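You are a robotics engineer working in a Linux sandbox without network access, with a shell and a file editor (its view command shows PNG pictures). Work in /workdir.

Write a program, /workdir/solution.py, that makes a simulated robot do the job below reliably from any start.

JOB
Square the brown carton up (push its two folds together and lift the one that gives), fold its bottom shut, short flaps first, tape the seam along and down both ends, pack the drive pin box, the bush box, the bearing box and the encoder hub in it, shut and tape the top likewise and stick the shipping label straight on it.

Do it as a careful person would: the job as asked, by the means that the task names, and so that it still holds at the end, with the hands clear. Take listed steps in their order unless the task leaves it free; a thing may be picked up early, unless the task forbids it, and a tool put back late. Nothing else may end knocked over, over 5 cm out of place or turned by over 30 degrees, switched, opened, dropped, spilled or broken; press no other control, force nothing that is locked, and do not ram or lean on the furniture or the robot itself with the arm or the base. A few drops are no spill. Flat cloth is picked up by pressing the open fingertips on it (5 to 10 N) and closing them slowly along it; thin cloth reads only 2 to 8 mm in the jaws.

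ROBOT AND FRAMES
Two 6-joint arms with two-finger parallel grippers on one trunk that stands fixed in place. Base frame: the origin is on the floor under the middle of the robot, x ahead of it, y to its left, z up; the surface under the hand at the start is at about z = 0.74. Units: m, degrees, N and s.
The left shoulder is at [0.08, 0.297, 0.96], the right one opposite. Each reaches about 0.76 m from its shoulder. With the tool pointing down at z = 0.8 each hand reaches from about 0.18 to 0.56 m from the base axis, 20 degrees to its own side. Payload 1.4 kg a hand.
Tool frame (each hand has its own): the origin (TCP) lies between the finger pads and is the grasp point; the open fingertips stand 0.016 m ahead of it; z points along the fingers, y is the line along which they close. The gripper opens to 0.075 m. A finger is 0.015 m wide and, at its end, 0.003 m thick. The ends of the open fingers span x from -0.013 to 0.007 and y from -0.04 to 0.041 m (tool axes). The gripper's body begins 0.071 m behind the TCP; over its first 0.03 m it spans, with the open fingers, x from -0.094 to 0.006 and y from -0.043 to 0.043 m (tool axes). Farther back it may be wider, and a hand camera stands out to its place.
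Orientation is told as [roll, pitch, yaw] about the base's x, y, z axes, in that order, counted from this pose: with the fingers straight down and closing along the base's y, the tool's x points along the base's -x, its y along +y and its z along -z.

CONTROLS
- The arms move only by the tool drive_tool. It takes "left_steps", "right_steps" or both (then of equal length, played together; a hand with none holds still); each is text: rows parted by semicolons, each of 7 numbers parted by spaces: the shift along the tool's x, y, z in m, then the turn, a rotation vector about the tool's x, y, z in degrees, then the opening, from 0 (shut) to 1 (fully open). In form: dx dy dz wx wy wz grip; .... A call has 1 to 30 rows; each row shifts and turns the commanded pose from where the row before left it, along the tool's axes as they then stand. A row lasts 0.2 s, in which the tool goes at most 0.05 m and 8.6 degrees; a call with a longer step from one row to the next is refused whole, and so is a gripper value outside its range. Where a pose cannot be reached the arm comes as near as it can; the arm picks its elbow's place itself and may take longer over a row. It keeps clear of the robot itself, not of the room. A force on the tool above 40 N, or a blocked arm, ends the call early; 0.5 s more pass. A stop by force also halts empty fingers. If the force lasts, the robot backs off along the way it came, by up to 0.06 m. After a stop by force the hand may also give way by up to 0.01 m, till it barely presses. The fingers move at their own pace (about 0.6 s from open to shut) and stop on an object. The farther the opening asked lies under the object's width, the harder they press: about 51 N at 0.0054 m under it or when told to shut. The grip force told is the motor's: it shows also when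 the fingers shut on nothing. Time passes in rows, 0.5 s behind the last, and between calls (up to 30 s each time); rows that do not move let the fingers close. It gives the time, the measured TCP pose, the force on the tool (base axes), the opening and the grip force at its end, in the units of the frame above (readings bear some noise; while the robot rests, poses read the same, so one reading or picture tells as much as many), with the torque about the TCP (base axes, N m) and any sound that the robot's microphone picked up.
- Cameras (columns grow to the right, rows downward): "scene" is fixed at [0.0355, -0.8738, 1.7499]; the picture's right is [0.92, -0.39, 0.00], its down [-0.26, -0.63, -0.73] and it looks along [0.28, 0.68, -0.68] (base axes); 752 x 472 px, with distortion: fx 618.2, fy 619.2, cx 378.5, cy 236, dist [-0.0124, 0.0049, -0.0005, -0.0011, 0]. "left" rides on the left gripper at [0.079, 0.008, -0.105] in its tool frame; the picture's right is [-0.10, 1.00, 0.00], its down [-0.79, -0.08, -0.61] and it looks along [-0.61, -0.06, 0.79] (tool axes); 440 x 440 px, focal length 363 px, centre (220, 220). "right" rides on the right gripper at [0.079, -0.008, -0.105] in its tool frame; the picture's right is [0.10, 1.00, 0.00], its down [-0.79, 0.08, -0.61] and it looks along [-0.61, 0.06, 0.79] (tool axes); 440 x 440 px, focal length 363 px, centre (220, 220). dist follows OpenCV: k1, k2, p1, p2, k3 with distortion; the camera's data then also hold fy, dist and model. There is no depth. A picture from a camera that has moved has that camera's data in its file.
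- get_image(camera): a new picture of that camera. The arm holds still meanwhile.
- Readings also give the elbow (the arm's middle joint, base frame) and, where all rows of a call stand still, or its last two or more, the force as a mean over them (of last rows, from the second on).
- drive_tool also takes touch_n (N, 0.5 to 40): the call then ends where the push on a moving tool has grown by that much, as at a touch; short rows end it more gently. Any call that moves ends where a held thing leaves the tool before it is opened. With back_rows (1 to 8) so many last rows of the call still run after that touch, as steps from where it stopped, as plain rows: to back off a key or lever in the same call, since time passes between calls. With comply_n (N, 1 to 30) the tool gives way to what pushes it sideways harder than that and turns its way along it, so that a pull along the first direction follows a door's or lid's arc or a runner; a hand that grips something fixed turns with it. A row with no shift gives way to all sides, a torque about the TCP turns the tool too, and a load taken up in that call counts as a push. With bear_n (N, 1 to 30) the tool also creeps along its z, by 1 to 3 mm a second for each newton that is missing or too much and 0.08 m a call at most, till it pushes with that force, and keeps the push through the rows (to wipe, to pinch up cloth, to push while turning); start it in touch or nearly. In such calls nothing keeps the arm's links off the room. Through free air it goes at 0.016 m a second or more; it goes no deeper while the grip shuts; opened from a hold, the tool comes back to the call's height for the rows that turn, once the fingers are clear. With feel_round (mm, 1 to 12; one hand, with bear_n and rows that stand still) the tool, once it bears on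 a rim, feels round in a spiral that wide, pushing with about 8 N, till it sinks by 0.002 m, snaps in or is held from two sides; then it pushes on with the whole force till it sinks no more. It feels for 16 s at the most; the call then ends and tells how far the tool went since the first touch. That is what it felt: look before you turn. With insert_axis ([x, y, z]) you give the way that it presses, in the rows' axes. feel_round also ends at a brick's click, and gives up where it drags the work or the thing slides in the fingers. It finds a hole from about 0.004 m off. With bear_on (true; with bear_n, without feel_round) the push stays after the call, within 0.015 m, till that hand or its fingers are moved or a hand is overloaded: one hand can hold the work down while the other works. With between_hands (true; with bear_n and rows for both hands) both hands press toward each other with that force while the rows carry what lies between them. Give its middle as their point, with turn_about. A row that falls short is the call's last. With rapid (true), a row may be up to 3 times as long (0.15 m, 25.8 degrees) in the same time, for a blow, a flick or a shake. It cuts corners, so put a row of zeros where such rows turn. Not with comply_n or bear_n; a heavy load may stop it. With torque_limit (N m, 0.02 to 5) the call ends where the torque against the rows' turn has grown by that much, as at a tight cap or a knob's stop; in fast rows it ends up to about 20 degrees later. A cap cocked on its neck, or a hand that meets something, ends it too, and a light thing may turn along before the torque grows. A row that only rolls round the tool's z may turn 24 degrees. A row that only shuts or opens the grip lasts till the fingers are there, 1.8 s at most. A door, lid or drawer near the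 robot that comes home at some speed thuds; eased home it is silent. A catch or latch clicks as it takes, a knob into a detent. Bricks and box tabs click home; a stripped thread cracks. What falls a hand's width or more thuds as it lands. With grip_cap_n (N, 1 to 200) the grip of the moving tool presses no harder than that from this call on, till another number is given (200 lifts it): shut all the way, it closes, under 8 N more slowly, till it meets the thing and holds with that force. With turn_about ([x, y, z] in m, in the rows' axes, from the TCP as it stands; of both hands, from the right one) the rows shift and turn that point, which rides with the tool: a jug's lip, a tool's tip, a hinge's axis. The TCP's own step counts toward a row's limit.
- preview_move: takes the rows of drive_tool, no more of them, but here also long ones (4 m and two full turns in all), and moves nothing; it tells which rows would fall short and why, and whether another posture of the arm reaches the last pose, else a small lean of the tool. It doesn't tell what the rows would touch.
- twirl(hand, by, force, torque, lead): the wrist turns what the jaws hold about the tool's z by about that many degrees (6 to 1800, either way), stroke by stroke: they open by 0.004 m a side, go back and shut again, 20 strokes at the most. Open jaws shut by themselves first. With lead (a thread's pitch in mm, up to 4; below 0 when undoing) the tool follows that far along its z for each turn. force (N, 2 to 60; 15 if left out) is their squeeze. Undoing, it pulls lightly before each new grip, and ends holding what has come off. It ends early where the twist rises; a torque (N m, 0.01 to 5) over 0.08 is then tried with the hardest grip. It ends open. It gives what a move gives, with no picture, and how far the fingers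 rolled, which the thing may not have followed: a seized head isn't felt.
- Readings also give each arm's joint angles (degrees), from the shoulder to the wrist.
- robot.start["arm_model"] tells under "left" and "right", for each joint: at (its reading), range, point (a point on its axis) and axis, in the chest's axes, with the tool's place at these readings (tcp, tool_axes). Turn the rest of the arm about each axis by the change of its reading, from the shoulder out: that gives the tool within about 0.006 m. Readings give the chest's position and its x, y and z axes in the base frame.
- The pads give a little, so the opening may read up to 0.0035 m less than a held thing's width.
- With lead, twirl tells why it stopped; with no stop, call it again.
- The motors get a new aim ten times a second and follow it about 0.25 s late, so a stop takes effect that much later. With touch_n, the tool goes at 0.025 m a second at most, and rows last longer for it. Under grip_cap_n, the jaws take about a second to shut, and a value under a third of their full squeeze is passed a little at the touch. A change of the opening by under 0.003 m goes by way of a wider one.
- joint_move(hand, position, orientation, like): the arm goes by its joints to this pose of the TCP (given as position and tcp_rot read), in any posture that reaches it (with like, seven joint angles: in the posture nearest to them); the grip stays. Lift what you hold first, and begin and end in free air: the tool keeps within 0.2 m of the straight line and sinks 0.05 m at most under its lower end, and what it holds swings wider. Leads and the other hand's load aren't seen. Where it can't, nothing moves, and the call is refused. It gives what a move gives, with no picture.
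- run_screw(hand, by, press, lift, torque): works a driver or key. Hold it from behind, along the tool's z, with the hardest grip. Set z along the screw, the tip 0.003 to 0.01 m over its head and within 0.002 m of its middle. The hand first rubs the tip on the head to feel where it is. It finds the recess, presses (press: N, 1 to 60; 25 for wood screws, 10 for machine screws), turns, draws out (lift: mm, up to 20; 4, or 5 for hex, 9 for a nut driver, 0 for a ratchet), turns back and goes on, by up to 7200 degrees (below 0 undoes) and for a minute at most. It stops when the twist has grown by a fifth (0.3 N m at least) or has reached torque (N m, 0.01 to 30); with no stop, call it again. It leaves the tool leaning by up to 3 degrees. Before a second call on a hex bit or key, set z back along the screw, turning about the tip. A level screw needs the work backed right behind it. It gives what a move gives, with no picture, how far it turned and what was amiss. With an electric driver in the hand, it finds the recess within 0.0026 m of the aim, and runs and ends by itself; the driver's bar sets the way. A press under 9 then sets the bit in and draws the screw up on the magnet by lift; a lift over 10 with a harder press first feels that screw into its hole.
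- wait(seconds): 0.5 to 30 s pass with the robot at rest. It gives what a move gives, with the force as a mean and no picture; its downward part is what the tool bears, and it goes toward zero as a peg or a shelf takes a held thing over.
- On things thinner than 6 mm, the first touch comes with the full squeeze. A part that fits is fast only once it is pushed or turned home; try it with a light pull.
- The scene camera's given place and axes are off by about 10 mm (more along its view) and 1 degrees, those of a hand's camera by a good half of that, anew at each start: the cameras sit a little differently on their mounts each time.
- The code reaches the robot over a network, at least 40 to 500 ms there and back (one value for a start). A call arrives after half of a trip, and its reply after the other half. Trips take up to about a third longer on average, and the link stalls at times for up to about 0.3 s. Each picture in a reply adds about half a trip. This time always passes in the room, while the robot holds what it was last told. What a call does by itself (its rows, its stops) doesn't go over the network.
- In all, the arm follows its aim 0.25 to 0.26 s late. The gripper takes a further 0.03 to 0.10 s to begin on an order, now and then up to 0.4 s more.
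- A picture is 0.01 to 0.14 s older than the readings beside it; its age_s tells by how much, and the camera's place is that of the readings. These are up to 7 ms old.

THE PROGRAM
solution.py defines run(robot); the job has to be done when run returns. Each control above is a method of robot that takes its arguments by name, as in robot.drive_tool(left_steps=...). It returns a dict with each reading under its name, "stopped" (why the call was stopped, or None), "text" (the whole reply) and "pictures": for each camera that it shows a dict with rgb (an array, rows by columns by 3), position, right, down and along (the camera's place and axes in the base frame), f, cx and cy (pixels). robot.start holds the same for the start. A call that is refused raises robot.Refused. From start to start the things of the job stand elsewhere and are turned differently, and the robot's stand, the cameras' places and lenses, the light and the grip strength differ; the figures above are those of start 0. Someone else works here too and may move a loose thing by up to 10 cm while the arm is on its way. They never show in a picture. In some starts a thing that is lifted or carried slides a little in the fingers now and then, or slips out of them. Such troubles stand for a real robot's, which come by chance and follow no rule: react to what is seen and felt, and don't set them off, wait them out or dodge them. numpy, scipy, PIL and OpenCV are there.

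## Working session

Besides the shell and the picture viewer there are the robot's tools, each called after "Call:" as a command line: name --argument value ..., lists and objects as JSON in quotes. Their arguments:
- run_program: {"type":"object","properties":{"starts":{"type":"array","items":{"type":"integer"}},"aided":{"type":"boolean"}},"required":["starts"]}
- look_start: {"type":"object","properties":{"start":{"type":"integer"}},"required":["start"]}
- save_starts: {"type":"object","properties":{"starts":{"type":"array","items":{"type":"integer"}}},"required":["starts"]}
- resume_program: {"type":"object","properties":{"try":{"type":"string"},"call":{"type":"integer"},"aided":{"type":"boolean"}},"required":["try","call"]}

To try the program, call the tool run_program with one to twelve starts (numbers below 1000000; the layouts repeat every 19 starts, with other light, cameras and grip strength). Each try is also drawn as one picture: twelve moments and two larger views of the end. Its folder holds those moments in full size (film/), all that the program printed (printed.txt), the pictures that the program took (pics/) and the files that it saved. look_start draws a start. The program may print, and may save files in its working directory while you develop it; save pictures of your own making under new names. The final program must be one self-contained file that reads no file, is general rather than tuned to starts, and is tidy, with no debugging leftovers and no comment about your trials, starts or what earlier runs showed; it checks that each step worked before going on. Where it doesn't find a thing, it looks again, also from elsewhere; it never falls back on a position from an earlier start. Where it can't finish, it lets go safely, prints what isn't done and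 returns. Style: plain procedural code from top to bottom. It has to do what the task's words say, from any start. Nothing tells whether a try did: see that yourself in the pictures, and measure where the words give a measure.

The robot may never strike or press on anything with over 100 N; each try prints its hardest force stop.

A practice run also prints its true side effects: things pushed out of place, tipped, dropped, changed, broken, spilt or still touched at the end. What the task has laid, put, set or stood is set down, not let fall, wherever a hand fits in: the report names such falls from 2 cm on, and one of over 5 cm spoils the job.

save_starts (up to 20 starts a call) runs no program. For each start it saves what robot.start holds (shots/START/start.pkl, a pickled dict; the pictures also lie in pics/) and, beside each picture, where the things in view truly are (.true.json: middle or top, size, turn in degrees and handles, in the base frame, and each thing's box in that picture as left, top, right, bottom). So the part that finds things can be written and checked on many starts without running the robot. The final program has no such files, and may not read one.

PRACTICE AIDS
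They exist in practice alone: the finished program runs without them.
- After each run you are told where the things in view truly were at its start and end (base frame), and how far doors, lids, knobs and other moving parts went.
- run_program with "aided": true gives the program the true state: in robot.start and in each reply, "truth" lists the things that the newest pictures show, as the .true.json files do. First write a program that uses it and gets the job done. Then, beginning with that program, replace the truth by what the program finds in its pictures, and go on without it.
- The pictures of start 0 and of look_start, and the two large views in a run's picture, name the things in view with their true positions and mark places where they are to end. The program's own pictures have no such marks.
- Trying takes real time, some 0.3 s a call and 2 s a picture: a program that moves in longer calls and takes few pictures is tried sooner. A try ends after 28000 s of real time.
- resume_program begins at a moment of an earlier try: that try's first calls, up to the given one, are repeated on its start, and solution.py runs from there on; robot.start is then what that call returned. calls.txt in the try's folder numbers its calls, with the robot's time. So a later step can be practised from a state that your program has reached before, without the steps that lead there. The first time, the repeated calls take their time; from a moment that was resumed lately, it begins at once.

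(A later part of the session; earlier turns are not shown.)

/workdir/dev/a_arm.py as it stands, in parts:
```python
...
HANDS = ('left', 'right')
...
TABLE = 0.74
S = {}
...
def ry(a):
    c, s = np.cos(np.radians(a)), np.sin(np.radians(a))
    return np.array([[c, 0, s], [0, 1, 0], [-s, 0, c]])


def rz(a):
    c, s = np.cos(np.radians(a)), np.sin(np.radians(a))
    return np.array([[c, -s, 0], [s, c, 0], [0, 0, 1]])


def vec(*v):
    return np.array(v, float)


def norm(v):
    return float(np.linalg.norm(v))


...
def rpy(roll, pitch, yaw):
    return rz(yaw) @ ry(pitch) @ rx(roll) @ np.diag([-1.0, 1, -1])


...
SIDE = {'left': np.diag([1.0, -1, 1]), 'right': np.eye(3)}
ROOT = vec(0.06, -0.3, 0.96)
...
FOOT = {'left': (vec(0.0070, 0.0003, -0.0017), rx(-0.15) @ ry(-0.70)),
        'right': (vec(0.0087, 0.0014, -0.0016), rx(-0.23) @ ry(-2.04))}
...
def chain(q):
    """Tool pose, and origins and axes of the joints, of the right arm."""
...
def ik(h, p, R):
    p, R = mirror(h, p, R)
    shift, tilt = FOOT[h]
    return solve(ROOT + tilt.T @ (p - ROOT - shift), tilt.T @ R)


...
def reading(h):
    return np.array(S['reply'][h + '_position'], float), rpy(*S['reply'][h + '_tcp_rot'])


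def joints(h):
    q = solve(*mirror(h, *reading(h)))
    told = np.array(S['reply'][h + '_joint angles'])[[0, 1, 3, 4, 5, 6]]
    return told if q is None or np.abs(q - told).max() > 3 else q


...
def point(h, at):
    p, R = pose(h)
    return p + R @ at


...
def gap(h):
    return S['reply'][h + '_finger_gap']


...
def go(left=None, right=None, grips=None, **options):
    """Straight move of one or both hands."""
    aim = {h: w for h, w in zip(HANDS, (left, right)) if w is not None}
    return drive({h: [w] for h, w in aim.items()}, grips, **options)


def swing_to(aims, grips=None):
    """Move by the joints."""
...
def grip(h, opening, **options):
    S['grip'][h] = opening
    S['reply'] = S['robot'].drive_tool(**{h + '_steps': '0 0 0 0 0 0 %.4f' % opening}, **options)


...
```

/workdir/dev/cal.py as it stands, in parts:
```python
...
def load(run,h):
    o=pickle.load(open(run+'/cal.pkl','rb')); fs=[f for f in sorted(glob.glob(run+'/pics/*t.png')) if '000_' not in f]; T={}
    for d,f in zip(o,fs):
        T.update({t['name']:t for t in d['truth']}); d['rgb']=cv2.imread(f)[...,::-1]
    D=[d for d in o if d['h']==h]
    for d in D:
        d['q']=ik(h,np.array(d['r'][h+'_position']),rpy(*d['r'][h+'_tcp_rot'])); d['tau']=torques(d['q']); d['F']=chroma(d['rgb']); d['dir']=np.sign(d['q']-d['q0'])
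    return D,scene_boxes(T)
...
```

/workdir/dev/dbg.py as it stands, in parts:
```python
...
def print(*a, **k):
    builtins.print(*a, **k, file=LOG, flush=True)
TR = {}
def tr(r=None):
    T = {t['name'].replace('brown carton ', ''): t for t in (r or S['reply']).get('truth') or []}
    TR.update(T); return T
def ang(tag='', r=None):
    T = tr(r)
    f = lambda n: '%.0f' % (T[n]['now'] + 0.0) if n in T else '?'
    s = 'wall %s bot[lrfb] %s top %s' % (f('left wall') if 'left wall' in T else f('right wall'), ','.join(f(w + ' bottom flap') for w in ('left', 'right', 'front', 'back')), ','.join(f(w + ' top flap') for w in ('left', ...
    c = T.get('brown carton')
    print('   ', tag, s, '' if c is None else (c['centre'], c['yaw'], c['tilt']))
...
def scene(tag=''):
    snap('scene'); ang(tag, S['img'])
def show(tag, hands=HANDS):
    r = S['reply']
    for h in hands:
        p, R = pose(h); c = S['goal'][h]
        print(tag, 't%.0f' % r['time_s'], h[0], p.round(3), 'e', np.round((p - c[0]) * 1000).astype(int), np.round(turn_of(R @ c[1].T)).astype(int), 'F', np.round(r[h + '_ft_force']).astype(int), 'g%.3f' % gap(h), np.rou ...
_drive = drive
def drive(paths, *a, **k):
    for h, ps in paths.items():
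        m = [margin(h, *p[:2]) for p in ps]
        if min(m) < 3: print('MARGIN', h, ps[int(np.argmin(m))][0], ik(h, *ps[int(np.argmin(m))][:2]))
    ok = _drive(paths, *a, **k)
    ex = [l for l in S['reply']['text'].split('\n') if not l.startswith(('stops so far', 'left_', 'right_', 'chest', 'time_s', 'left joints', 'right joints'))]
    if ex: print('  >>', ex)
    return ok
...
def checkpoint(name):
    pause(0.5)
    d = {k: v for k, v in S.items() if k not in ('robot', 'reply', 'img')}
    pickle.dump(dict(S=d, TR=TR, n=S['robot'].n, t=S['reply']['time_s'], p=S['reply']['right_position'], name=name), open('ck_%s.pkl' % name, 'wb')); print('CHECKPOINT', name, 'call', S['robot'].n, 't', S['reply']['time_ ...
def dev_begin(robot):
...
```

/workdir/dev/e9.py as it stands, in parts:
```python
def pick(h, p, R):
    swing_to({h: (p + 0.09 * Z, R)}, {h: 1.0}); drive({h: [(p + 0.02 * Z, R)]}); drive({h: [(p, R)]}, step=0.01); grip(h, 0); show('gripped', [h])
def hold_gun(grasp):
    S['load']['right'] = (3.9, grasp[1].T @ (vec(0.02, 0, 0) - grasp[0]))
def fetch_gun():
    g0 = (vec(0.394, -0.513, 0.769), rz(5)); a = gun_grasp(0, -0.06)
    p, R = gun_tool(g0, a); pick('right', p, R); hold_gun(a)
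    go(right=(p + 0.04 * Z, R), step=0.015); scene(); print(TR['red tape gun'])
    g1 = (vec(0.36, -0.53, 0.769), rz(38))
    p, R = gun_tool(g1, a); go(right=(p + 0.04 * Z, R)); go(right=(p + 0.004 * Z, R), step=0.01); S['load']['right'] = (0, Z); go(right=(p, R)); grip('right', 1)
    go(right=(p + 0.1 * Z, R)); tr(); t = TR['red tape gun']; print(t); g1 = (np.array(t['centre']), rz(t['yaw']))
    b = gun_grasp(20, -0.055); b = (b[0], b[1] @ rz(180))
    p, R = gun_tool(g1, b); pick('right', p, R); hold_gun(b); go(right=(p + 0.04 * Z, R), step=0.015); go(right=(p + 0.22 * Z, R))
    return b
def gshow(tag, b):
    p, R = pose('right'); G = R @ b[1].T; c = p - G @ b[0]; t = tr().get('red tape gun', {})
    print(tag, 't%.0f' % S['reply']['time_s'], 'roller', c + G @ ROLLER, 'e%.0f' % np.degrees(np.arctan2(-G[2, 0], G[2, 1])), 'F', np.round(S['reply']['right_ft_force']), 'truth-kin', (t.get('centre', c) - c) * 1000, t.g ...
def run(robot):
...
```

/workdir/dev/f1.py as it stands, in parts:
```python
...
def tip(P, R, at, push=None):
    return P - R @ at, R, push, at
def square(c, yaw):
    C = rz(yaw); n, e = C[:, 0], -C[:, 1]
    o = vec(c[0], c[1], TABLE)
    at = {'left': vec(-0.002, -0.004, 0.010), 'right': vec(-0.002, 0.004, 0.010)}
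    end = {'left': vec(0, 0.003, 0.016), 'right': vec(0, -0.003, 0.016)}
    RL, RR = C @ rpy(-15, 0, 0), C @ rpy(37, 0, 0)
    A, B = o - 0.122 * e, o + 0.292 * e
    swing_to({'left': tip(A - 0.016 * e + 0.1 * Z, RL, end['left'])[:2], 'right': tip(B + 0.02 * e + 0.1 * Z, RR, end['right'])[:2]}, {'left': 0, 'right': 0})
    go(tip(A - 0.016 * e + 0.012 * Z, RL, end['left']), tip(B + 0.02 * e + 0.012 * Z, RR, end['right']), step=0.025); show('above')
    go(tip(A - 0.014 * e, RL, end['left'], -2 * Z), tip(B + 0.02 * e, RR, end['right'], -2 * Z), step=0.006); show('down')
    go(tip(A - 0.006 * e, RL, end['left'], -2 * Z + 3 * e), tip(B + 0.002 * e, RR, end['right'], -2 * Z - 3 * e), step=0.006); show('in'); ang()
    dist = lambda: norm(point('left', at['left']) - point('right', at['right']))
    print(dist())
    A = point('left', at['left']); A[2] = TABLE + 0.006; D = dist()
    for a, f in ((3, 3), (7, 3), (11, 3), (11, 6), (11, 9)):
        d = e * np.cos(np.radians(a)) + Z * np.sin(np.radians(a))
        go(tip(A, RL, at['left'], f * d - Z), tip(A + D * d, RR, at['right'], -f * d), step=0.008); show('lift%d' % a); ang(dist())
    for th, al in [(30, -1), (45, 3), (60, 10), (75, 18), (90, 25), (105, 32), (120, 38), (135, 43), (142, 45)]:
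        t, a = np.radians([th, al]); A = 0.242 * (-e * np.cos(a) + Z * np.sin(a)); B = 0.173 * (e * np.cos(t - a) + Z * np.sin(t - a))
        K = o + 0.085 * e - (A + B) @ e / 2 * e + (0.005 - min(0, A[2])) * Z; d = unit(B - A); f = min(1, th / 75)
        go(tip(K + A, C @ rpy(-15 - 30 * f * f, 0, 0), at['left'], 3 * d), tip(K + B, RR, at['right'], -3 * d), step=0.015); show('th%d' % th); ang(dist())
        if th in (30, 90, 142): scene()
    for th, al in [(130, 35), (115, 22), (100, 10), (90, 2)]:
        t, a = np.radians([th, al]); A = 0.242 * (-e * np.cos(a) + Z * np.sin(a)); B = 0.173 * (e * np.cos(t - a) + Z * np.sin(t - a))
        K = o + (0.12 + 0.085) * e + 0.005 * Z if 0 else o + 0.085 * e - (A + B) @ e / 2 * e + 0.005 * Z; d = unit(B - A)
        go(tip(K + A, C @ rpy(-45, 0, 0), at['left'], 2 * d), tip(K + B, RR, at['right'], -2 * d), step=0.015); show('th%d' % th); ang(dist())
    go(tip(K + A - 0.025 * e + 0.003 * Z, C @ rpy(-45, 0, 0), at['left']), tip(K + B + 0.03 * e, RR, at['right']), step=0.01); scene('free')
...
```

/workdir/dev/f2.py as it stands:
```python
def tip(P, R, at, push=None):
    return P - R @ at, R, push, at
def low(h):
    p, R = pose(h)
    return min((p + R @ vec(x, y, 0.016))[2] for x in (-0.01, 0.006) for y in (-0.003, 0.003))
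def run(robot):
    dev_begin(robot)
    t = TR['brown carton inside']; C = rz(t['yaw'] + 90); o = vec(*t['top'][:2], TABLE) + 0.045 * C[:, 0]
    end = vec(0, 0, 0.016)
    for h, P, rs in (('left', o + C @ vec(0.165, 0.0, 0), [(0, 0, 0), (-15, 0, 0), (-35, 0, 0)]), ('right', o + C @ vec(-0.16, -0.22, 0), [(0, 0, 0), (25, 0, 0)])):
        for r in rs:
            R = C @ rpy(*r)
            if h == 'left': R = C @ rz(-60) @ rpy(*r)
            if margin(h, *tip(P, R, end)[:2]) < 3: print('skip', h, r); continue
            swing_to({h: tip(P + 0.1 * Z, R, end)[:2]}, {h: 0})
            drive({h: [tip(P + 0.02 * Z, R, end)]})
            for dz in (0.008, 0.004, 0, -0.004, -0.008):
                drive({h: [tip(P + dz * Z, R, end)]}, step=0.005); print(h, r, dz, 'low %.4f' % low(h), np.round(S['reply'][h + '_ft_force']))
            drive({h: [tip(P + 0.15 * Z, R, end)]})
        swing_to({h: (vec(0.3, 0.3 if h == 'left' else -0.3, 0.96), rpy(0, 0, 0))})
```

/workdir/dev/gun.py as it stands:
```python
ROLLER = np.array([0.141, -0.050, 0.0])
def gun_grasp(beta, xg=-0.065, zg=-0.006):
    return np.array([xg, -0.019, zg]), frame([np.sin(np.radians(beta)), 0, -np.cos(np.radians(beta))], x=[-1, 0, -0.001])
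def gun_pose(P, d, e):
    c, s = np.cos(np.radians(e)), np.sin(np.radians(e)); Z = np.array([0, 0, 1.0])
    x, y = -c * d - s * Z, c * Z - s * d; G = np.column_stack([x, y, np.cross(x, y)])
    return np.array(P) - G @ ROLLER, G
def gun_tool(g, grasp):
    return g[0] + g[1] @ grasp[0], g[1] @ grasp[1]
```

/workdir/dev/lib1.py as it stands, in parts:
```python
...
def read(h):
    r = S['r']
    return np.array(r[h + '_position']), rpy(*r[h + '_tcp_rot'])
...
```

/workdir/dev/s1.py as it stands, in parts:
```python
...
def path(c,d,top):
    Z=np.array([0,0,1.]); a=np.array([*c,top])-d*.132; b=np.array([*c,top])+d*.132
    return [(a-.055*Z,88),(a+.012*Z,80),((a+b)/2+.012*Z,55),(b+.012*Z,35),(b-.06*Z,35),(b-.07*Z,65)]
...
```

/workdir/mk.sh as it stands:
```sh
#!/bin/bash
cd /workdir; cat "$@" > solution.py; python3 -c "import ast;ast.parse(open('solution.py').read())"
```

```bash
cd /workdir; cat > dry.py <<'E'
# dry run of solution.py on an ideal fake robot: python3 dry.py START [ckfile]
import sys,os,pickle,json,glob,runpy,numpy as np,traceback
from scipy.spatial.transform import Rotation as Ro
n=int(sys.argv[1]); st=pickle.load(open(f'/workdir/shots/{n%19}/start.pkl','rb'))
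T={}
for f in glob.glob(f'/workdir/shots/{n%19}/pics/*.true.json'):
    for t in json.load(open(f))['things']: T[t['name']]=t
T.setdefault('red tape gun',dict(name='red tape gun',centre=[.394,-.513,.769],yaw=5.0,tilt=0))
st['truth']=list(T.values())
os.makedirs('/workdir/runs_dry/x',exist_ok=True); os.chdir('/workdir/runs_dry/x')
g=runpy.run_path('/workdir/solution.py'); G=g['run'].__globals__
class R:
    class Refused(Exception): pass
    def __init__(s):
        s.start=st; s.t=0; s.P={h:(np.array(st[h+'_position']),g['rpy'](*st[h+'_tcp_rot'])) for h in('left','right')}; s.g={'left':1,'right':1}
    def rep(s):
        r=dict(st,time_s=s.t,stopped=None,text='')
        for h,(p,Q) in s.P.items():
            r[h+'_position']=list(p); r[h+'_tcp_rot']=list(Ro.from_matrix(Q@np.diag([-1,1,-1.])).as_euler('xyz',degrees=True)); r[h+'_finger_gap']=max(.075*s.g[h],float(os.environ.get('GAP',0)))
            q=g['solve'](*g['mirror'](h,p,Q))
            if q is not None: r[h+'_joint angles']=[q[0],q[1],0,*q[2:]]
        return r
    def drive_tool(s,left_steps=None,right_steps=None,**k):
        for h,t in(('left',left_steps),('right',right_steps)):
            if not t: continue
            rows=[np.array(r.split(),float) for r in t.split(';')]; assert len(rows)<=30
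            for r in rows:
                assert np.linalg.norm(r[:3])<=.05 and np.linalg.norm(r[3:6])<=8.6 and 0<=r[6]<=1,r
                p,Q=s.P[h]; s.P[h]=(p+Q@r[:3],Q@g['turn'](r[3:6])); s.g[h]=r[6]
        s.t+=.2*len(rows)+.8; return s.rep()
    def wait(s,seconds): s.t+=seconds; return s.rep()
    def get_image(s,camera): s.t+=.4; return s.rep()
r=R()
if len(sys.argv)>2:
    d=pickle.load(open(os.path.join('/workdir',sys.argv[2]),'rb'))
    def db(robot):
        G['begin'](G['Counter'](robot)); G['tr'](); G['S'].update(d['S']); G['TR'].update(d['TR']); r.P=dict(d['S']['sent']); r.g=dict(d['S']['grip']); st['truth']=list(G['TR'].values()); G['S']['reply']=r.rep(); return d['name']
    G['dev_begin']=db
try: g['run'](r); print('dry ok t=%.0f'%r.t)
except Exception: traceback.print_exc(limit=-4)
print(''.join(l[:200] for l in open('log.txt') if 'MARGIN' in l or 'HIT' in l or 'skip' in l)[:2500])
E
cat > D <<'E'
#!/bin/bash
cd /workdir; OMP_NUM_THREADS=1 timeout 300 python3 dry.py "$@"
E
chmod +x D; sed -i "s/TR\['brown carton inside'\]/TR['inside']/" dev/f2.py; ./mk.sh dev/a_arm.py dev/dbg.py dev/f2.py; for s in 16 9 13; do ./D $s; done
```

```text
dry ok t=26
skip left (0, 0, 0)
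skip left (-15, 0, 0)
skip left (-35, 0, 0)

dry ok t=27
skip left (0, 0, 0)
skip left (-15, 0, 0)
skip left (-35, 0, 0)
MARGIN right [ 0.376 -0.453  0.905] [-29.124  44.321  67.854  88.506  74.032 -49.637]
MARGIN right [ 0.373 -0.435  0.915] [-26.254  40.182  71.874  86.761  75.608 -44.715]

dry ok t=26
skip left (0, 0, 0)
skip left (-15, 0, 0)
skip left (-35, 0, 0)
```

```bash
cd /workdir; sed -i "s/vec(0.165, 0.0, 0)/vec(-0.16, 0.05, 0)/; /if h == 'left': R = /d" dev/f2.py; ./mk.sh dev/a_arm.py dev/dbg.py dev/f2.py; for s in 16 13; do ./D $s; done
```

```text
dry ok t=58

Traceback (most recent call last):
  File "/workdir/dry.py", line 39, in <module>
    try: g['run'](r); print('dry ok t=%.0f'%r.t)
         ~~~~~~~~^^^
  File "/workdir/solution.py", line 363, in run
    swing_to({h: tip(P + 0.1 * Z, R, end)[:2]}, {h: 0})
    ~~~~~~~~^^^^^^^^^^^^^^^^^^^^^^^^^^^^^^^^^^^^^^^^^^^
  File "/workdir/solution.py", line 276, in swing_to
    raise Failed('a pose is out of reach')
<run_path>.Failed: a pose is out of reach
```

Call:
run_program --starts '[16,13]' --aided true

```text
start 16: the program ran to its end; ended at 48 s after 42 calls; force stops 0; side effects: none; picture: runs/021_start16/film.png
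truly, at the start (base frame, m): brown carton middle [0.375, -0.115, 0.742], turned -90.0 degrees; drive pin box middle [0.316, 0.285, 0.755], turned 128.0 degrees; brown carton inside top [0.33, -0.115, 0.828], turned -90.0 degrees; bush box middle [0.241, 0.154, 0.755], turned -159.0 degrees; bearing box middle [0.274, 0.041, 0.75], turned -92.0 degrees; encoder hub middle [0.36, 0.08, 0.753], turned -90.0 degrees; shipping label middle [0.49, 0.13, 0.815], turned -90.0 degrees; brown carton front bottom flap middle [0.281, -0.115, 0.742], turned to 0.0 degrees (shut 90.0, open 0.0); brown carton left bottom flap middle [0.285, -0.08, 0.749], turned to 0.0 degrees (shut 90.0, open 0.0); brown carton left wall middle [0.375, -0.08, 0.749], turned to 2.0 degrees (shut 90.0, open 0.0); brown carton back bottom flap middle [0.281, -0.285, 0.752], turned to 0.0 degrees (shut 90.0, open 0.0); brown carton back wall middle [0.375, -0.285, 0.752], turned to 178.0 degrees (shut 90.0, open 0.0); brown carton left top flap middle [0.465, -0.08, 0.749], turned to 0.0 degrees (shut 90.0, open 0.0); brown carton front top flap middle [0.469, -0.115, 0.742], turned to 0.0 degrees (shut 90.0, open 0.0); label feeder middle [0.516, 0.13, 0.777], turned -90.0 degrees; brown carton right bottom flap middle [0.285, -0.32, 0.745], turned to -0.0 degrees (shut 90.0, open 0.0)
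truly, at the end (base frame, m): brown carton middle [0.375, -0.115, 0.742], turned -90.0 degrees; drive pin box middle [0.316, 0.285, 0.755], turned 128.0 degrees; bush box middle [0.241, 0.154, 0.755], turned -159.0 degrees; bearing box middle [0.274, 0.041, 0.75], turned -92.0 degrees; encoder hub middle [0.36, 0.08, 0.753], turned -90.0 degrees; shipping label middle [0.49, 0.13, 0.815], turned -90.0 degrees; brown carton back bottom flap middle [0.281, -0.285, 0.752], turned to 0.0 degrees (shut 90.0, open 0.0); brown carton right bottom flap middle [0.285, -0.32, 0.745], turned to -0.0 degrees (shut 90.0, open 0.0); brown carton back wall middle [0.375, -0.285, 0.752], turned to 178.0 degrees (shut 90.0, open 0.0); brown carton right wall middle [0.375, -0.32, 0.745], turned to 2.0 degrees (shut 90.0, open 0.0); brown carton back top flap middle [0.469, -0.285, 0.752], turned to 0.0 degrees (shut 90.0, open 0.0); brown carton right top flap middle [0.465, -0.32, 0.745], turned to -0.0 degrees (shut 90.0, open 0.0); brown carton front bottom flap middle [0.281, -0.115, 0.742], turned to 0.0 degrees (shut 90.0, open 0.0); brown carton left bottom flap middle [0.285, -0.08, 0.749], turned to 0.0 degrees (shut 90.0, open 0.0); red tape gun middle [0.394, -0.513, 0.769], turned 5.0 degrees; brown carton left wall middle [0.375, -0.08, 0.749], turned to 2.0 degrees (shut 90.0, open 0.0)
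truly, parts that move: brown carton front bottom flap turns from 90 (shut) to 0 (open) degrees: 0 at the start, 0 to 0 on the way, 0 at the end; brown carton left bottom flap turns from 90 (shut) to 0 (open) degrees: 0 at the start, 0 to 0 on the way, 0 at the end; brown carton left wall turns from 90 (shut) to 0 (open) degrees: 2 at the start, 2 to 2 on the way, 2 at the end; brown carton back bottom flap turns from 90 (shut) to 0 (open) degrees: 0 at the start, 0 to 0 on the way, 0 at the end; brown carton back wall turns from 90 (shut) to 0 (open) degrees: 178 at the start, 178 to 178 on the way, 178 at the end; brown carton left top flap turns from 90 (shut) to 0 (open) degrees: 0 at the start, 0 to 0 on the way, 0 at the end; brown carton front top flap turns from 90 (shut) to 0 (open) degrees: 0 at the start, 0 to 0 on the way, 0 at the end; brown carton right bottom flap turns from 90 (shut) to 0 (open) degrees: -0 at the start, -0 to -0 on the way, -0 at the end

start 13: the program crashed; ended at 0 s after 0 calls; force stops 0; side effects: none; picture: runs/021_start13/film.png
truly, at the start (base frame, m): brown carton middle [0.424, -0.209, 0.742], turned -90.0 degrees; drive pin box middle [0.512, 0.146, 0.755], turned 87.0 degrees; brown carton inside top [0.379, -0.209, 0.828], turned -90.0 degrees; bush box middle [0.343, 0.15, 0.755], turned -83.0 degrees; bearing box middle [0.354, 0.0, 0.75], turned 61.0 degrees; encoder hub middle [0.445, 0.007, 0.753], turned 35.0 degrees; shipping label middle [0.623, 0.093, 0.815], turned -91.0 degrees; brown carton left bottom flap middle [0.334, -0.174, 0.749], turned to 0.0 degrees (shut 90.0, open 0.0); brown carton front bottom flap middle [0.33, -0.209, 0.742], turned to 0.0 degrees (shut 90.0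, open 0.0); brown carton left wall middle [0.424, -0.174, 0.749], turned to 2.0 degrees (shut 90.0, open 0.0); brown carton back bottom flap middle [0.329, -0.379, 0.752], turned to 0.0 degrees (shut 90.0, open 0.0); brown carton back wall middle [0.423, -0.379, 0.752], turned to 178.0 degrees (shut 90.0, open 0.0); brown carton right bottom flap middle [0.333, -0.414, 0.745], turned to -0.0 degrees (shut 90.0, open 0.0); brown carton left top flap middle [0.514, -0.175, 0.749], turned to 0.0 degrees (shut 90.0, open 0.0); brown carton front top flap middle [0.518, -0.21, 0.742], turned to 0.0 degrees (shut 90.0, open 0.0); brown carton right wall middle [0.423, -0.414, 0.745], turned to 2.0 degrees (shut 90.0, open 0.0)
truly, at the end (base frame, m): brown carton middle [0.424, -0.209, 0.742], turned -90.0 degrees; drive pin box middle [0.512, 0.146, 0.755], turned 87.0 degrees; brown carton inside top [0.379, -0.209, 0.828], turned -90.0 degrees; bush box middle [0.343, 0.15, 0.755], turned -83.0 degrees; bearing box middle [0.354, 0.0, 0.75], turned 61.0 degrees; encoder hub middle [0.445, 0.007, 0.753], turned 35.0 degrees; shipping label middle [0.623, 0.093, 0.815], turned -91.0 degrees; brown carton left bottom flap middle [0.334, -0.174, 0.749], turned to 0.0 degrees (shut 90.0, open 0.0); brown carton front bottom flap middle [0.33, -0.209, 0.742], turned to 0.0 degrees (shut 90.0, open 0.0); brown carton left wall middle [0.424, -0.174, 0.749], turned to 2.0 degrees (shut 90.0, open 0.0); brown carton back bottom flap middle [0.329, -0.379, 0.752], turned to 0.0 degrees (shut 90.0, open 0.0); brown carton back wall middle [0.423, -0.379, 0.752], turned to 178.0 degrees (shut 90.0, open 0.0); brown carton right bottom flap middle [0.333, -0.414, 0.745], turned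 to -0.0 degrees (shut 90.0, open 0.0); brown carton left top flap middle [0.514, -0.175, 0.749], turned to 0.0 degrees (shut 90.0, open 0.0); brown carton front top flap middle [0.518, -0.21, 0.742], turned to 0.0 degrees (shut 90.0, open 0.0); brown carton right wall middle [0.423, -0.414, 0.745], turned to 2.0 degrees (shut 90.0, open 0.0)
truly, parts that move: brown carton left bottom flap turns from 90 (shut) to 0 (open) degrees: 0 at the start, 0 to 0 on the way, 0 at the end; brown carton front bottom flap turns from 90 (shut) to 0 (open) degrees: 0 at the start, 0 to 0 on the way, 0 at the end; brown carton left wall turns from 90 (shut) to 0 (open) degrees: 2 at the start, 2 to 2 on the way, 2 at the end; brown carton back bottom flap turns from 90 (shut) to 0 (open) degrees: 0 at the start, 0 to 0 on the way, 0 at the end; brown carton back wall turns from 90 (shut) to 0 (open) degrees: 178 at the start, 178 to 178 on the way, 178 at the end; brown carton right bottom flap turns from 90 (shut) to 0 (open) degrees: -0 at the start, -0 to -0 on the way, -0 at the end; brown carton left top flap turns from 90 (shut) to 0 (open) degrees: 0 at the start, 0 to 0 on the way, 0 at the end; brown carton front top flap turns from 90 (shut) to 0 (open) degrees: 0 at the start, 0 to 0 on the way, 0 at the end
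Traceback (most recent call last):
  File "solution.py", line 363, in run
    swing_to({h: tip(P + 0.1 * Z, R, end)[:2]}, {h: 0})
    ~~~~~~~~^^^^^^^^^^^^^^^^^^^^^^^^^^^^^^^^^^^^^^^^^^^
  File "solution.py", line 276, in swing_to
    raise Failed('a pose is out of reach')
<run_path>.Failed: a pose is out of reach
```

```bash
cd /workdir; paste $(for d in $(ls -d runs/*/ | tail -2); do echo $d/log.txt; done) | cut -c1-150
```

```text
	  >> ['left hand out of reach, approached as far as the arm can: row 5 (row 5: the arm would meet the other arm; short by 0.011 m and 0.0 degrees)']
	  >> ['left hand out of reach, approached as far as the arm can: row 1 (row 1: the arm would meet the other arm; short by 0.035 m and 0.0 degrees)']
	  >> ['left hand out of reach, approached as far as the arm can: row 1 (row 1: the arm would meet the other arm; short by 0.005 m and 0.0 degrees)']
	left (0, 0, 0) 0.008 low 0.8761 [-2.  2. -0.]
	  >> ['left hand out of reach, approached as far as the arm can: row 1 (row 1: the arm would meet the other arm; short by 0.005 m and 0.0 degrees)']
	left (0, 0, 0) 0.004 low 0.8760 [-1.  2.  2.]
	  >> ['left hand out of reach, approached as far as the arm can: row 1 (row 1: the arm would meet the other arm; short by 0.004 m and 0.0 degrees)']
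	left (0, 0, 0) 0 low 0.8760 [-1.  2.  0.]
	  >> ['left hand out of reach, approached as far as the arm can: row 1 (row 1: the arm would meet the other arm; short by 0.005 m and 0.0 degrees)']
	left (0, 0, 0) -0.004 low 0.8760 [-1.  2.  1.]
	  >> ['left hand out of reach, approached as far as the arm can: row 1 (row 1: the arm would meet the other arm; short by 0.004 m and 0.0 degrees)']
	left (0, 0, 0) -0.008 low 0.8760 [-1.  2.  0.]
	  >> ['left hand out of reach, approached as far as the arm can: row 1 (row 1: the arm would meet the other arm; short by 0.038 m and 0.0 degrees)']
	  >> ['left hand out of reach, approached as far as the arm can: row 1 (row 1: the arm would meet the other arm; short by 0.015 m and 3.0 degrees)']
	  >> ['left hand out of reach, approached as far as the arm can: row 1 (row 1: the arm would meet the other arm; short by 0.035 m and 4.0 degrees)']
	  >> ['left hand out of reach, approached as far as the arm can: row 1 (row 1: the arm would meet the other arm; short by 0.005 m and 1.0 degrees)']
	left (-15, 0, 0) 0.008 low 0.8760 [-2.  2.  0.]
	  >> ['left hand out of reach, approached as far as the arm can: row 1 (row 1: the arm would meet the other arm; short by 0.005 m and 1.0 degrees)']
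	left (-15, 0, 0) 0.004 low 0.8760 [-1.  1.  0.]
	  >> ['left hand out of reach, approached as far as the arm can: row 1 (row 1: the arm would meet the other arm; short by 0.005 m and 1.0 degrees)']
	left (-15, 0, 0) 0 low 0.8760 [-2.  1. -0.]
	  >> ['left hand out of reach, approached as far as the arm can: row 1 (row 1: the arm would meet the other arm; short by 0.005 m and 0.0 degrees)']
	left (-15, 0, 0) -0.004 low 0.8759 [-1.  2.  0.]
	  >> ['left hand out of reach, approached as far as the arm can: row 1 (row 1: the arm would meet the other arm; short by 0.005 m and 0.0 degrees)']
	left (-15, 0, 0) -0.008 low 0.8759 [-1.  0.  1.]
	  >> ["left hand out of reach, approached as far as the arm can: row 2 (row 2: the arm would meet the robot's body; short by 0.013 m and 0.0 degrees)
	  >> ["left hand out of reach, approached as far as the arm can: row 1 (row 1: the arm would meet the robot's body; short by 0.004 m and 0.0 degrees)
	left (-35, 0, 0) 0.008 low 0.7683 [-1. -1.  2.]
	  >> ["left hand out of reach, approached as far as the arm can: row 1 (row 1: the arm would meet the robot's body; short by 0.005 m and 0.0 degrees)
	left (-35, 0, 0) 0.004 low 0.7683 [-0.  0.  2.]
	  >> ["left hand out of reach, approached as far as the arm can: row 1 (row 1: the arm would meet the robot's body; short by 0.003 m and 0.0 degrees)
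	left (-35, 0, 0) 0 low 0.7673 [ 1. -0.  1.]
	  >> ["left hand out of reach, approached as far as the arm can: row 1 (row 1: the arm would meet the robot's body; short by 0.005 m and 0.0 degrees)
	left (-35, 0, 0) -0.004 low 0.7673 [-0.  0.  2.]
	  >> ["left hand out of reach, approached as far as the arm can: row 1 (row 1: the arm would meet the robot's body; short by 0.005 m and 0.0 degrees)
	left (-35, 0, 0) -0.008 low 0.7673 [-0. -1.  2.]
	  >> ["right hand out of reach, approached as far as the arm can: row 10 (row 10: the arm would meet the robot's body; short by 0.006 m and 0.0 degre
	  >> ["right hand out of reach, approached as far as the arm can: row 1 (row 1: the arm would meet the robot's body; short by 0.028 m and 0.0 degrees
	  >> ["right hand out of reach, approached as far as the arm can: row 1 (row 1: the arm would meet the robot's body; short by 0.004 m and 0.0 degrees
	right (0, 0, 0) 0.008 low 0.8418 [ 1.  1. -0.]
	  >> ["right hand out of reach, approached as far as the arm can: row 1 (row 1: the arm would meet the robot's body; short by 0.005 m and 0.0 degrees
	right (0, 0, 0) 0.004 low 0.8418 [2. 1. 1.]
	  >> ["right hand out of reach, approached as far as the arm can: row 1 (row 1: the arm would meet the robot's body; short by 0.005 m and 0.0 degrees
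	right (0, 0, 0) 0 low 0.8417 [ 2. -1.  1.]
	  >> ["right hand out of reach, approached as far as the arm can: row 1 (row 1: the arm would meet the robot's body; short by 0.005 m and 0.0 degrees
	right (0, 0, 0) -0.004 low 0.8417 [ 1. -0. -1.]
	  >> ["right hand out of reach, approached as far as the arm can: row 1 (row 1: the arm would meet the robot's body; short by 0.005 m and 0.0 degrees
	right (0, 0, 0) -0.008 low 0.8417 [ 1.  0. -0.]
	  >> ["right hand out of reach, approached as far as the arm can: row 2 (row 2: the arm would meet the robot's body; short by 0.004 m and 0.0 degrees
	right (25, 0, 0) 0.008 low 0.7577 [ 0. -0.  1.]
	  >> ["right hand out of reach, approached as far as the arm can: row 1 (row 1: the arm would meet the robot's body; short by 0.004 m and 0.0 degrees
	right (25, 0, 0) 0.004 low 0.7574 [0. 0. 1.]
	  >> ["right hand out of reach, approached as far as the arm can: row 1 (row 1: the arm would meet the robot's body; short by 0.005 m and 0.0 degrees
	right (25, 0, 0) 0 low 0.7574 [-0. -0.  2.]
	  >> ["right hand out of reach, approached as far as the arm can: row 1 (row 1: the arm would meet the robot's body; short by 0.005 m and 0.0 degrees
	right (25, 0, 0) -0.004 low 0.7574 [-0.  1.  0.]
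	  >> ["right hand out of reach, approached as far as the arm can: row 1 (row 1: the arm would meet the robot's body; short by 0.005 m and 0.0 degrees
	right (25, 0, 0) -0.008 low 0.7574 [-0.  0.  2.]
```

```bash
cd /workdir; cat > dev/clear.py <<'E'
def hand_balls(gap):
    b = []
    for s in (-1, 1):
        for z, t in ((0.015, 0.003), (0.0, 0.006), (-0.015, 0.009), (-0.03, 0.016), (-0.045, 0.023), (-0.06, 0.03), (-0.075, 0.03)):
            b += [(0.005, s * gap / 2, z, 0.001), (0.005, s * (gap / 2 + t), z, 0.001)]
        for x, z, t in ((-0.01, 0.015, 0.003), (-0.021, 0.003, 0.005), (-0.032, -0.01, 0.007), (-0.044, -0.023, 0.01), (-0.055, -0.035, 0.013), (-0.078, -0.052, 0.018), (-0.1, -0.062, 0.022), (-0.05, -0.065, 0.03)):
            b += [(x, s * gap / 2, z, 0.001), (x, s * (gap / 2 + t), z, 0.001)]
    b += [(x, y, -0.083, 0.013) for x in (-0.088, -0.065, -0.04, -0.01) for y in (-0.033, 0, 0.033)]
    b += [(-0.044, 0, z, 0.031) for z in (-0.11, -0.13, -0.15, -0.17, -0.185)]
    b += [(x, 0, -0.125, 0.009) for x in (0.0, 0.02, 0.04, 0.06)] + [(0.086, 0, -0.118, 0.02)]
    return np.array(b)
def arm_balls(h, p, R, gap=0.0):
    q = ik(h, p, R)
    if q is None: return None
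    b = hand_balls(gap); b[:, :3] = b[:, :3] @ R.T + p
    _, _, (p1, p2, p3, p4, p5, _), ax = chain(q); up4 = -ax[4]; up3 = rz(q[0]) @ ry(q[1] + q[2] - 90)[:, 2]
    c = [(*(p5 + 0.065 * up4), 0.04), (*((p4 + p5) / 2 + 0.04 * up4), 0.035), (*p4, 0.038), (*p3, 0.05)]
    c += [(*(p4 + t * (p3 + 0.06 * up3 - p4)), 0.035) for t in np.linspace(0.15, 1, 6)]
    c += [(*(p2 + t * (p3 - p2)), 0.04) for t in np.linspace(0.2, 0.8, 4)]
    c = np.array(c); c[:, :3] = ((c[:, :3] - ROOT) @ FOOT[h][1].T + ROOT + FOOT[h][0]) @ SIDE[h]
    return np.vstack([b, c])
NH = len(hand_balls(0))
def box_gap(balls, box):
    c, R, half = box
    d = np.abs((balls[:, :3] - c) @ R) - half
    g = np.linalg.norm(np.maximum(d, 0), axis=1) + np.minimum(d.max(axis=1), 0) - balls[:, 3]
    return g.min()
def balls_gap(a, b):
    return (np.linalg.norm(a[:, None, :3] - b[None, :, :3], axis=2) - a[:, None, 3] - b[None, :, 3]).min()
PLATE = (vec(0.0, 0.0, 0.87), np.eye(3), vec(0.125, 0.40, 0.027))
def self_gap(h, b):
    sh = np.array([[*(SIDE[h] @ vec(0.075, -0.3, z)), 0.045] for z in (0.92, 0.96)])
    return min(box_gap(b[:NH + 3], PLATE), balls_gap(b[:NH + 3], sh), balls_gap(b[:NH], b[-4:]))
def room():
    o = {}
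    for n, t in TR.items():
        if n in ('drive pin box', 'bush box', 'bearing box', 'encoder hub', 'label feeder', 'shipping label') and 'size' in t:
            o[n] = (np.array(t['centre']), rz(t['yaw']), np.array(t['size']) / 2)
    t = TR.get('red tape gun')
    if t and S['load']['right'][0] < 3:
        o['roll'] = (t['centre'] + rz(t['yaw']) @ vec(0.035, 0.008, 0), rz(t['yaw']), vec(0.048, 0.048, 0.026))
    return o
def check_clear(paths, grips):
    worst = {}
    for k in range(len(list(paths.values())[0])):
        B = {}
        for h in HANDS:
            w = paths[h][k] if h in paths else S['goal'][h]
            B[h] = arm_balls(h, w[0], w[1], 0.075 * (grips or {}).get(h, S['grip'][h]))
        if any(b is None for b in B.values()): continue
        g = {'arms': balls_gap(B['left'], B['right']) - 0.012}
        for h in paths:
            g[h + ' self'] = self_gap(h, B[h]) - 0.005
            g[h + ' table'] = (B[h][:, 2] - B[h][:, 3]).min() - TABLE + 0.003
            for n, box in room().items(): g[h + ' ' + n] = box_gap(B[h], box) - 0.003
        for n, v in g.items():
            if v < worst.get(n, (0,))[0]: worst[n] = (v, k)
    if worst: print('HIT call', S['robot'].n + 1, {n: int(v[0] * 1000) for n, v in worst.items()})
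E
python3 - <<'E'
s=open('/workdir/dev/dbg.py').read()
s=s.replace("    ok = _drive(paths, *a, **k)\n","    if 'runs_dry' in os.getcwd(): check_clear(paths, a[0] if a else k.get('grips'))\n    ok = _drive(paths, *a, **k)\n").replace("if ex: print('  >>', ex)","if ex: print('  >> call', S['robot'].n, ' | '.join(ex).replace('out of reach, approached as far as the arm can', 'OOR'))")
open('/workdir/dev/dbg.py','w').write(s)
E
./mk.sh dev/a_arm.py dev/dbg.py dev/clear.py dev/f1.py; ./D 16;  ./mk.sh dev/a_arm.py dev/dbg.py dev/clear.py dev/f2.py; ./D 16 | head -20
```

```text
dry ok t=36
HIT call 2 {'right roll': -12}
HIT call 3 {'left label feeder': -2, 'right roll': -15}
HIT call 4 {'left label feeder': -2, 'right roll': -13}
HIT call 10 {'left table': 0, 'left label feeder': -5}
HIT call 12 {'left label feeder': 0}

dry ok t=58
HIT call 1 {'arms': -55}
HIT call 2 {'arms': -30, 'left self': -20}
HIT call 3 {'arms': -29, 'left self': -20}
HIT call 4 {'arms': -28, 'left self': -20}
HIT call 5 {'arms': -26, 'left self': -20}
HIT call 6 {'arms': -24, 'left self': -20, 'left table': -1}
HIT call 7 {'arms': -24, 'left self': -20, 'left table': -5}
HIT call 8 {'arms': -44}
HIT call 9 {'arms': -43}
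HIT call 10 {'arms': -26, 'left self': -20}
HIT call 11 {'arms': -23, 'left self': -20}
HIT call 12 {'arms': -23, 'left self': -20}
HIT call 13 {'arms': -22, 'left self': -20}
HIT call 14 {'arms': -21, 'left self': -20, 'left table': -1}
HIT call 15 {'arms': -19, 'left self': -20, 'left table': -5}
HIT call 16 {'arms': -17}
HIT call 17 {'arms': -18}
HIT call 18 {'left self': -20}
HIT call 19 {'left self': -20}
```

```bash
cd /workdir; python3 - <<'E'
s=open('dev/f1.py').read()
s=s[:s.index('def run')]
s=s.replace("RL, RR = C @ rpy(-15, 0, 0), C @ rpy(37, 0, 0)","o = o - 0.015 * n; RL, RR = C @ rpy(-10, 0, 0), C @ rpy(37, 0, 0)").replace("C @ rpy(-15 - 30 * f * f, 0, 0)","C @ rpy(-10 - 35 * f ** 3, 0, 0)")
s=s.replace("; show('th%d' % th); ang(dist())","; ang('th%d %.3f' % (th, dist()))").replace("; show('lift%d' % a); ang(dist())","; ang('lift%d %.3f' % (a, dist()))").replace("; show('above')","")
s+='''
def pick(h, p, R):
    swing_to({h: (p + 0.09 * Z, R)}, {h: 1.0}); drive({h: [(p + 0.02 * Z, R)]}); drive({h: [(p, R)]}, step=0.01); grip(h, 0)
def hold_gun(grasp):
    S['load']['right'] = (3.9, grasp[1].T @ (vec(0.02, 0, 0) - grasp[0]))
def park_gun():
    g0 = (vec(0.394, -0.513, 0.769), rz(5)); a = gun_grasp(0, -0.06)
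    p, R = gun_tool(g0, a); pick('right', p, R); hold_gun(a)
    go(right=(p + 0.04 * Z, R), step=0.015)
    g1 = (vec(0.35, -0.62, 0.769), rz(30))
    p, R = gun_tool(g1, a); go(right=(p + 0.04 * Z, R)); go(right=(p + 0.004 * Z, R), step=0.01); S['load']['right'] = (0, Z); go(right=(p, R)); grip('right', 1)
    go(right=(p + 0.1 * Z, R)); S['gun'] = g1; TR['red tape gun'] = dict(centre=g1[0], yaw=30)
def run(robot):
    if not dev_begin(robot):
        park_gun(); scene(); checkpoint('parked')
    t = TR['brown carton']; square(t['centre'], t['yaw'] + 90); checkpoint('square')
'''
open('dev/f1.py','w').write(s)
s=open('dev/dbg.py').read()
s=s.replace("    TR.update(T); return T","    if 'runs_dry' in os.getcwd() and TR: return TR\n    TR.update(T); return T")
open('dev/dbg.py','w').write(s)
E
./mk.sh dev/a_arm.py dev/dbg.py dev/clear.py dev/gun.py dev/f1.py; ./D 16
```

```text
dry ok t=52
HIT call 3 {'right roll': 0}
```

Call:
run_program --starts '[16]' --aided true

```text
start 16: the program ran to its end; ended at 50 s after 40 calls; force stops 0; side effects: spares carton back is still touched; picture: runs/022_start16/film.png
truly, at the start (base frame, m): brown carton middle [0.375, -0.115, 0.742], turned -90.0 degrees; drive pin box middle [0.316, 0.285, 0.755], turned 128.0 degrees; brown carton inside top [0.33, -0.115, 0.828], turned -90.0 degrees; bush box middle [0.241, 0.154, 0.755], turned -159.0 degrees; bearing box middle [0.274, 0.041, 0.75], turned -92.0 degrees; encoder hub middle [0.36, 0.08, 0.753], turned -90.0 degrees; shipping label middle [0.49, 0.13, 0.815], turned -90.0 degrees; brown carton front bottom flap middle [0.281, -0.115, 0.742], turned to 0.0 degrees (shut 90.0, open 0.0); brown carton left bottom flap middle [0.285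, -0.08, 0.749], turned to 0.0 degrees (shut 90.0, open 0.0); brown carton left wall middle [0.375, -0.08, 0.749], turned to 2.0 degrees (shut 90.0, open 0.0); brown carton back bottom flap middle [0.281, -0.285, 0.752], turned to 0.0 degrees (shut 90.0, open 0.0); brown carton back wall middle [0.375, -0.285, 0.752], turned to 178.0 degrees (shut 90.0, open 0.0); brown carton left top flap middle [0.465, -0.08, 0.749], turned to 0.0 degrees (shut 90.0, open 0.0); brown carton front top flap middle [0.469, -0.115, 0.742], turned to 0.0 degrees (shut 90.0, open 0.0); label feeder middle [0.516, 0.13, 0.777], turned -90.0 degrees; brown carton right bottom flap middle [0.285, -0.32, 0.745], turned to -0.0 degrees (shut 90.0, open 0.0)
truly, at the end (base frame, m): brown carton middle [0.372, -0.202, 0.742], turned -88.0 degrees; drive pin box middle [0.316, 0.285, 0.755], turned 128.0 degrees; bush box middle [0.241, 0.154, 0.755], turned -159.0 degrees; bearing box middle [0.274, 0.041, 0.75], turned -92.0 degrees; encoder hub middle [0.36, 0.08, 0.753], turned -90.0 degrees; shipping label middle [0.49, 0.13, 0.815], turned -90.0 degrees; brown carton left wall middle [0.369, -0.094, 0.828], turned to 80.7 degrees (shut 90.0, open 0.0); brown carton right wall middle [0.376, -0.338, 0.827], turned to 80.7 degrees (shut 90.0, open 0.0); brown carton left bottom flap middle [0.279, -0.097, 0.828], turned to -0.0 degrees (shut 90.0, open 0.0); brown carton right bottom flap middle [0.286, -0.34, 0.827], turned to -0.0 degrees (shut 90.0, open 0.0); brown carton back wall middle [0.373, -0.229, 0.913], turned to 99.3 degrees (shut 90.0, open 0.0); brown carton left top flap middle [0.459, -0.091, 0.828], turned to -0.0 degrees (shut 90.0, open 0.0); brown carton right top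 flap middle [0.466, -0.335, 0.827], turned to -0.0 degrees (shut 90.0, open 0.0); brown carton back bottom flap middle [0.279, -0.232, 0.913], turned to -0.0 degrees (shut 90.0, open 0.0); brown carton back top flap middle [0.467, -0.227, 0.913], turned to 0.0 degrees (shut 90.0, open 0.0); brown carton front bottom flap middle [0.278, -0.205, 0.742], turned to 0.0 degrees (shut 90.0, open 0.0)
truly, parts that move: brown carton front bottom flap turns from 90 (shut) to 0 (open) degrees: 0 at the start, 0 to 0 on the way, 0 at the end; brown carton left bottom flap turns from 90 (shut) to 0 (open) degrees: 0 at the start, 0 to 0 on the way, -0 at the end; brown carton left wall turns from 90 (shut) to 0 (open) degrees: 2 at the start, 2 to 135 on the way, 80.7 at the end; brown carton back bottom flap turns from 90 (shut) to 0 (open) degrees: 0 at the start, 0 to 0 on the way, -0 at the end; brown carton back wall turns from 90 (shut) to 0 (open) degrees: 178 at the start, 45 to 178 on the way, 99.3 at the end; brown carton left top flap turns from 90 (shut) to 0 (open) degrees: 0 at the start, 0 to 0 on the way, -0 at the end; brown carton front top flap turns from 90 (shut) to 0 (open) degrees: 0 at the start, 0 to 0.3 on the way, 0.3 at the end; brown carton right bottom flap turns from 90 (shut) to 0 (open) degrees: -0 at the start, -0 to -0 on the way, -0 at the end
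```

```bash
cd /workdir; ./L 150; ./M 4 1 2,5p
```

```text
     wall 2 bot[lrfb] 0,0,0,? top 0,?,0,? ([0.375, -0.115, 0.742], -90.0, 0)
CHECKPOINT parked call 12 t 16.2
down t22 l [0.358 0.024 0.756] e [-2  4  0] [1 0 0] F [-2  2  1] g0.000 [37 45 95 32 82 36]
down t22 r [ 0.361 -0.438  0.754] e [ 1 -3 -1] [-1 -1  0] F [0 0 1] g0.000 [-35  55  85  60  62 -40]
in t23 l [0.362 0.007 0.758] e [ 2 -6  1] [-2 -1  0] F [-2  3  0] g0.000 [38 46 93 31 81 38]
in t23 r [ 0.359 -0.414  0.753] e [-1  2 -1] [1 0 0] F [ 1 -4  0] g0.000 [-33  54  89  58  60 -38]
     wall 2 bot[lrfb] 0,0,0,0 top 0,?,0,? ([0.375, -0.116, 0.742], -90.0, 0)
0.4061423674469189
    lift3 0.406 wall 2 bot[lrfb] 0,0,0,0 top 0,?,0,? ([0.378, -0.117, 0.746], -89.0, 2)
    lift7 0.406 wall 2 bot[lrfb] 0,0,0,0 top 0,?,0,? ([0.378, -0.116, 0.754], -89.0, 6)
    lift11 0.406 wall 2 bot[lrfb] 0,0,0,0 top 0,?,0,? ([0.377, -0.116, 0.762], -89.0, 10)
    lift11 0.406 wall 2 bot[lrfb] 0,0,0,0 top 0,?,0,? ([0.377, -0.116, 0.763], -89.0, 10)
    lift11 0.407 wall 2 bot[lrfb] 0,0,0,0 top 0,?,0,? ([0.377, -0.115, 0.763], -90.0, 10)
    th30 0.406 wall 2 bot[lrfb] 0,0,0,0 top 0,?,0,? ([0.376, -0.115, 0.767], -90.0, 12)
     wall 2 bot[lrfb] 0,0,0,0 top 0,?,0,? ([0.376, -0.115, 0.767], -90.0, 12)
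    th45 0.406 wall 2 bot[lrfb] 0,0,0,0 top 0,?,0,? ([0.372, -0.113, 0.773], -88.0, 15)
    th60 0.406 wall 2 bot[lrfb] 0,0,0,0 top 0,?,0,? ([0.368, -0.11, 0.791], -87.0, 14)
    th75 0.407 wall 2 bot[lrfb] 0,0,0,0 top 0,?,0,? ([0.367, -0.11, 0.802], -87.0, 13)
    th90 0.405 wall 2 bot[lrfb] 0,0,0,0 top 0,?,0,? ([0.368, -0.116, 0.818], -85.0, 11)
     wall 2 bot[lrfb] 0,0,0,0 top 0,?,0,0 ([0.367, -0.116, 0.818], -85.0, 11)
    th105 0.342 wall 70 bot[lrfb] 0,0,0,0 top 0,?,0,0 ([0.371, -0.145, 0.792], -85.0, 18)
    th120 0.212 wall 123 bot[lrfb] 0,0,0,0 top 0,?,0,0 ([0.372, -0.192, 0.816], -91.0, 37)
    th135 0.174 wall 135 bot[lrfb] 0,0,0,0 top 0,?,0,0 ([0.372, -0.2, 0.824], -91.0, 43)
    th142 0.172 wall 135 bot[lrfb] 0,0,0,0 top 0,?,0,0 ([0.371, -0.198, 0.821], -90.0, 41)
     wall 135 bot[lrfb] 0,0,0,0 top 0,0,?,? ([0.371, -0.198, 0.82], -90.0, 41)
    th130 0.184 wall 133 bot[lrfb] 0,0,0,0 top 0,0,?,? ([0.372, -0.207, 0.811], -89.0, 35)
    th115 0.227 wall 118 bot[lrfb] 0,0,0,0 top 0,0,?,? ([0.373, -0.205, 0.787], -88.0, 22)
    th100 0.267 wall 104 bot[lrfb] 0,0,0,0 top 0,0,?,? ([0.372, -0.203, 0.763], -88.0, 10)
    th90 0.292 wall 94 bot[lrfb] 0,0,0,0 top 0,0,?,? ([0.372, -0.202, 0.746], -88.0, 2)
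    free wall 81 bot[lrfb] 0,0,?,0 top 0,0,?,0 ([0.372, -0.202, 0.742], -88.0, 0)
CHECKPOINT square call 40 t 49.8
```

```bash
cd /workdir
python3 - <<'E'
s=open('dev/f1.py').read()
open('dev/p1.py','w').write(s[:s.index('def square')]+s[s.index('def pick'):s.index('def run')])
E
cat > dev/f3.py <<'E'
def run(robot):
    dev_begin(robot)
    t = TR['brown carton']; C = rz(t['yaw'] + 90); n, e = C[:, 0], -C[:, 1]
    o = vec(*t['centre'][:2], TABLE) - 0.01 * n
    at = {'left': vec(-0.002, -0.003, 0.016), 'right': vec(-0.002, 0.004, 0.010)}
    end = vec(-0.002, 0.003, 0.016)
    A, B = o - 0.12 * e, o + 0.29 * e
    R = lambda r: C @ rpy(r, 0, 0)
    dist = lambda: norm(point('left', at['left']) - point('right', at['right']))
    swing_to({'left': tip(A - 0.016 * e + 0.1 * Z, R(-5), end)[:2], 'right': tip(B + 0.08 * e + 0.1 * Z, R(0), at['right'])[:2]}, {'left': 0, 'right': 0})
    go(tip(A - 0.016 * e + 0.012 * Z, R(-5), end), tip(B + 0.08 * e + 0.012 * Z, R(0), at['right']), step=0.025)
    go(tip(A - 0.016 * e + 0.002 * Z, R(-5), end))
    go(tip(A + 0.05 * e + 0.001 * Z, R(-15), end), step=0.01); scene()
    A, B = A + 0.056 * e, B + 0.056 * e
    for rl, rr, f in ((-22, 0, 4), (-22, 0, 7), (-22, 0, 11), (-35, 0, 4), (-35, 0, 7), (-12, 0, 7), (-12, 0, 11), (-22, 12, 7), (-35, 30, 7), (-35, 30, 11)):
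        go(tip(A - 0.012 * e + 0.003 * Z, R(rl), end), tip(B + 0.01 * e + 0.011 * Z, R(rr), at['right']), step=0.01)
        go(tip(A - 0.012 * e, R(rl), end, -3 * Z))
        go(tip(A - 0.006 * e, R(rl), end, -3 * Z + f * e), tip(B + 0.011 * Z, R(rr), at['right'], -f * e), step=0.005)
        d0 = dist(); out = []; zl = point('left', end)[2]; zr = point('right', at['right'])[2]
        arc = lambda th: tip(B + 0.17 * (np.cos(np.radians(th)) - 1) * e + (0.005 + 0.17 * np.sin(np.radians(th))) * Z, R(rr), at['right'], -f * e)
        for th in (7, 14, 25):
            go(right=arc(th), step=0.005); out.append('%.0f/%d/%.0f' % (tr().get('left wall', TR['left wall'])['now'], tr().get('brown carton', TR['brown carton'])['tilt'], (d0 - dist()) * 1000))
        print(rl, rr, f, 'z %.4f %.4f d0 %.3f' % (zl, zr, d0), out, np.round(S['reply']['left_ft_force']), np.round(S['reply']['right_ft_force']))
        drive({'right': [arc(14), arc(2)]}, step=0.01)
E
./mk.sh dev/a_arm.py dev/dbg.py dev/clear.py dev/gun.py dev/p1.py dev/f3.py; ./D 16 runs/022_start16/ck_parked.pkl
```

```text
dry ok t=139
```

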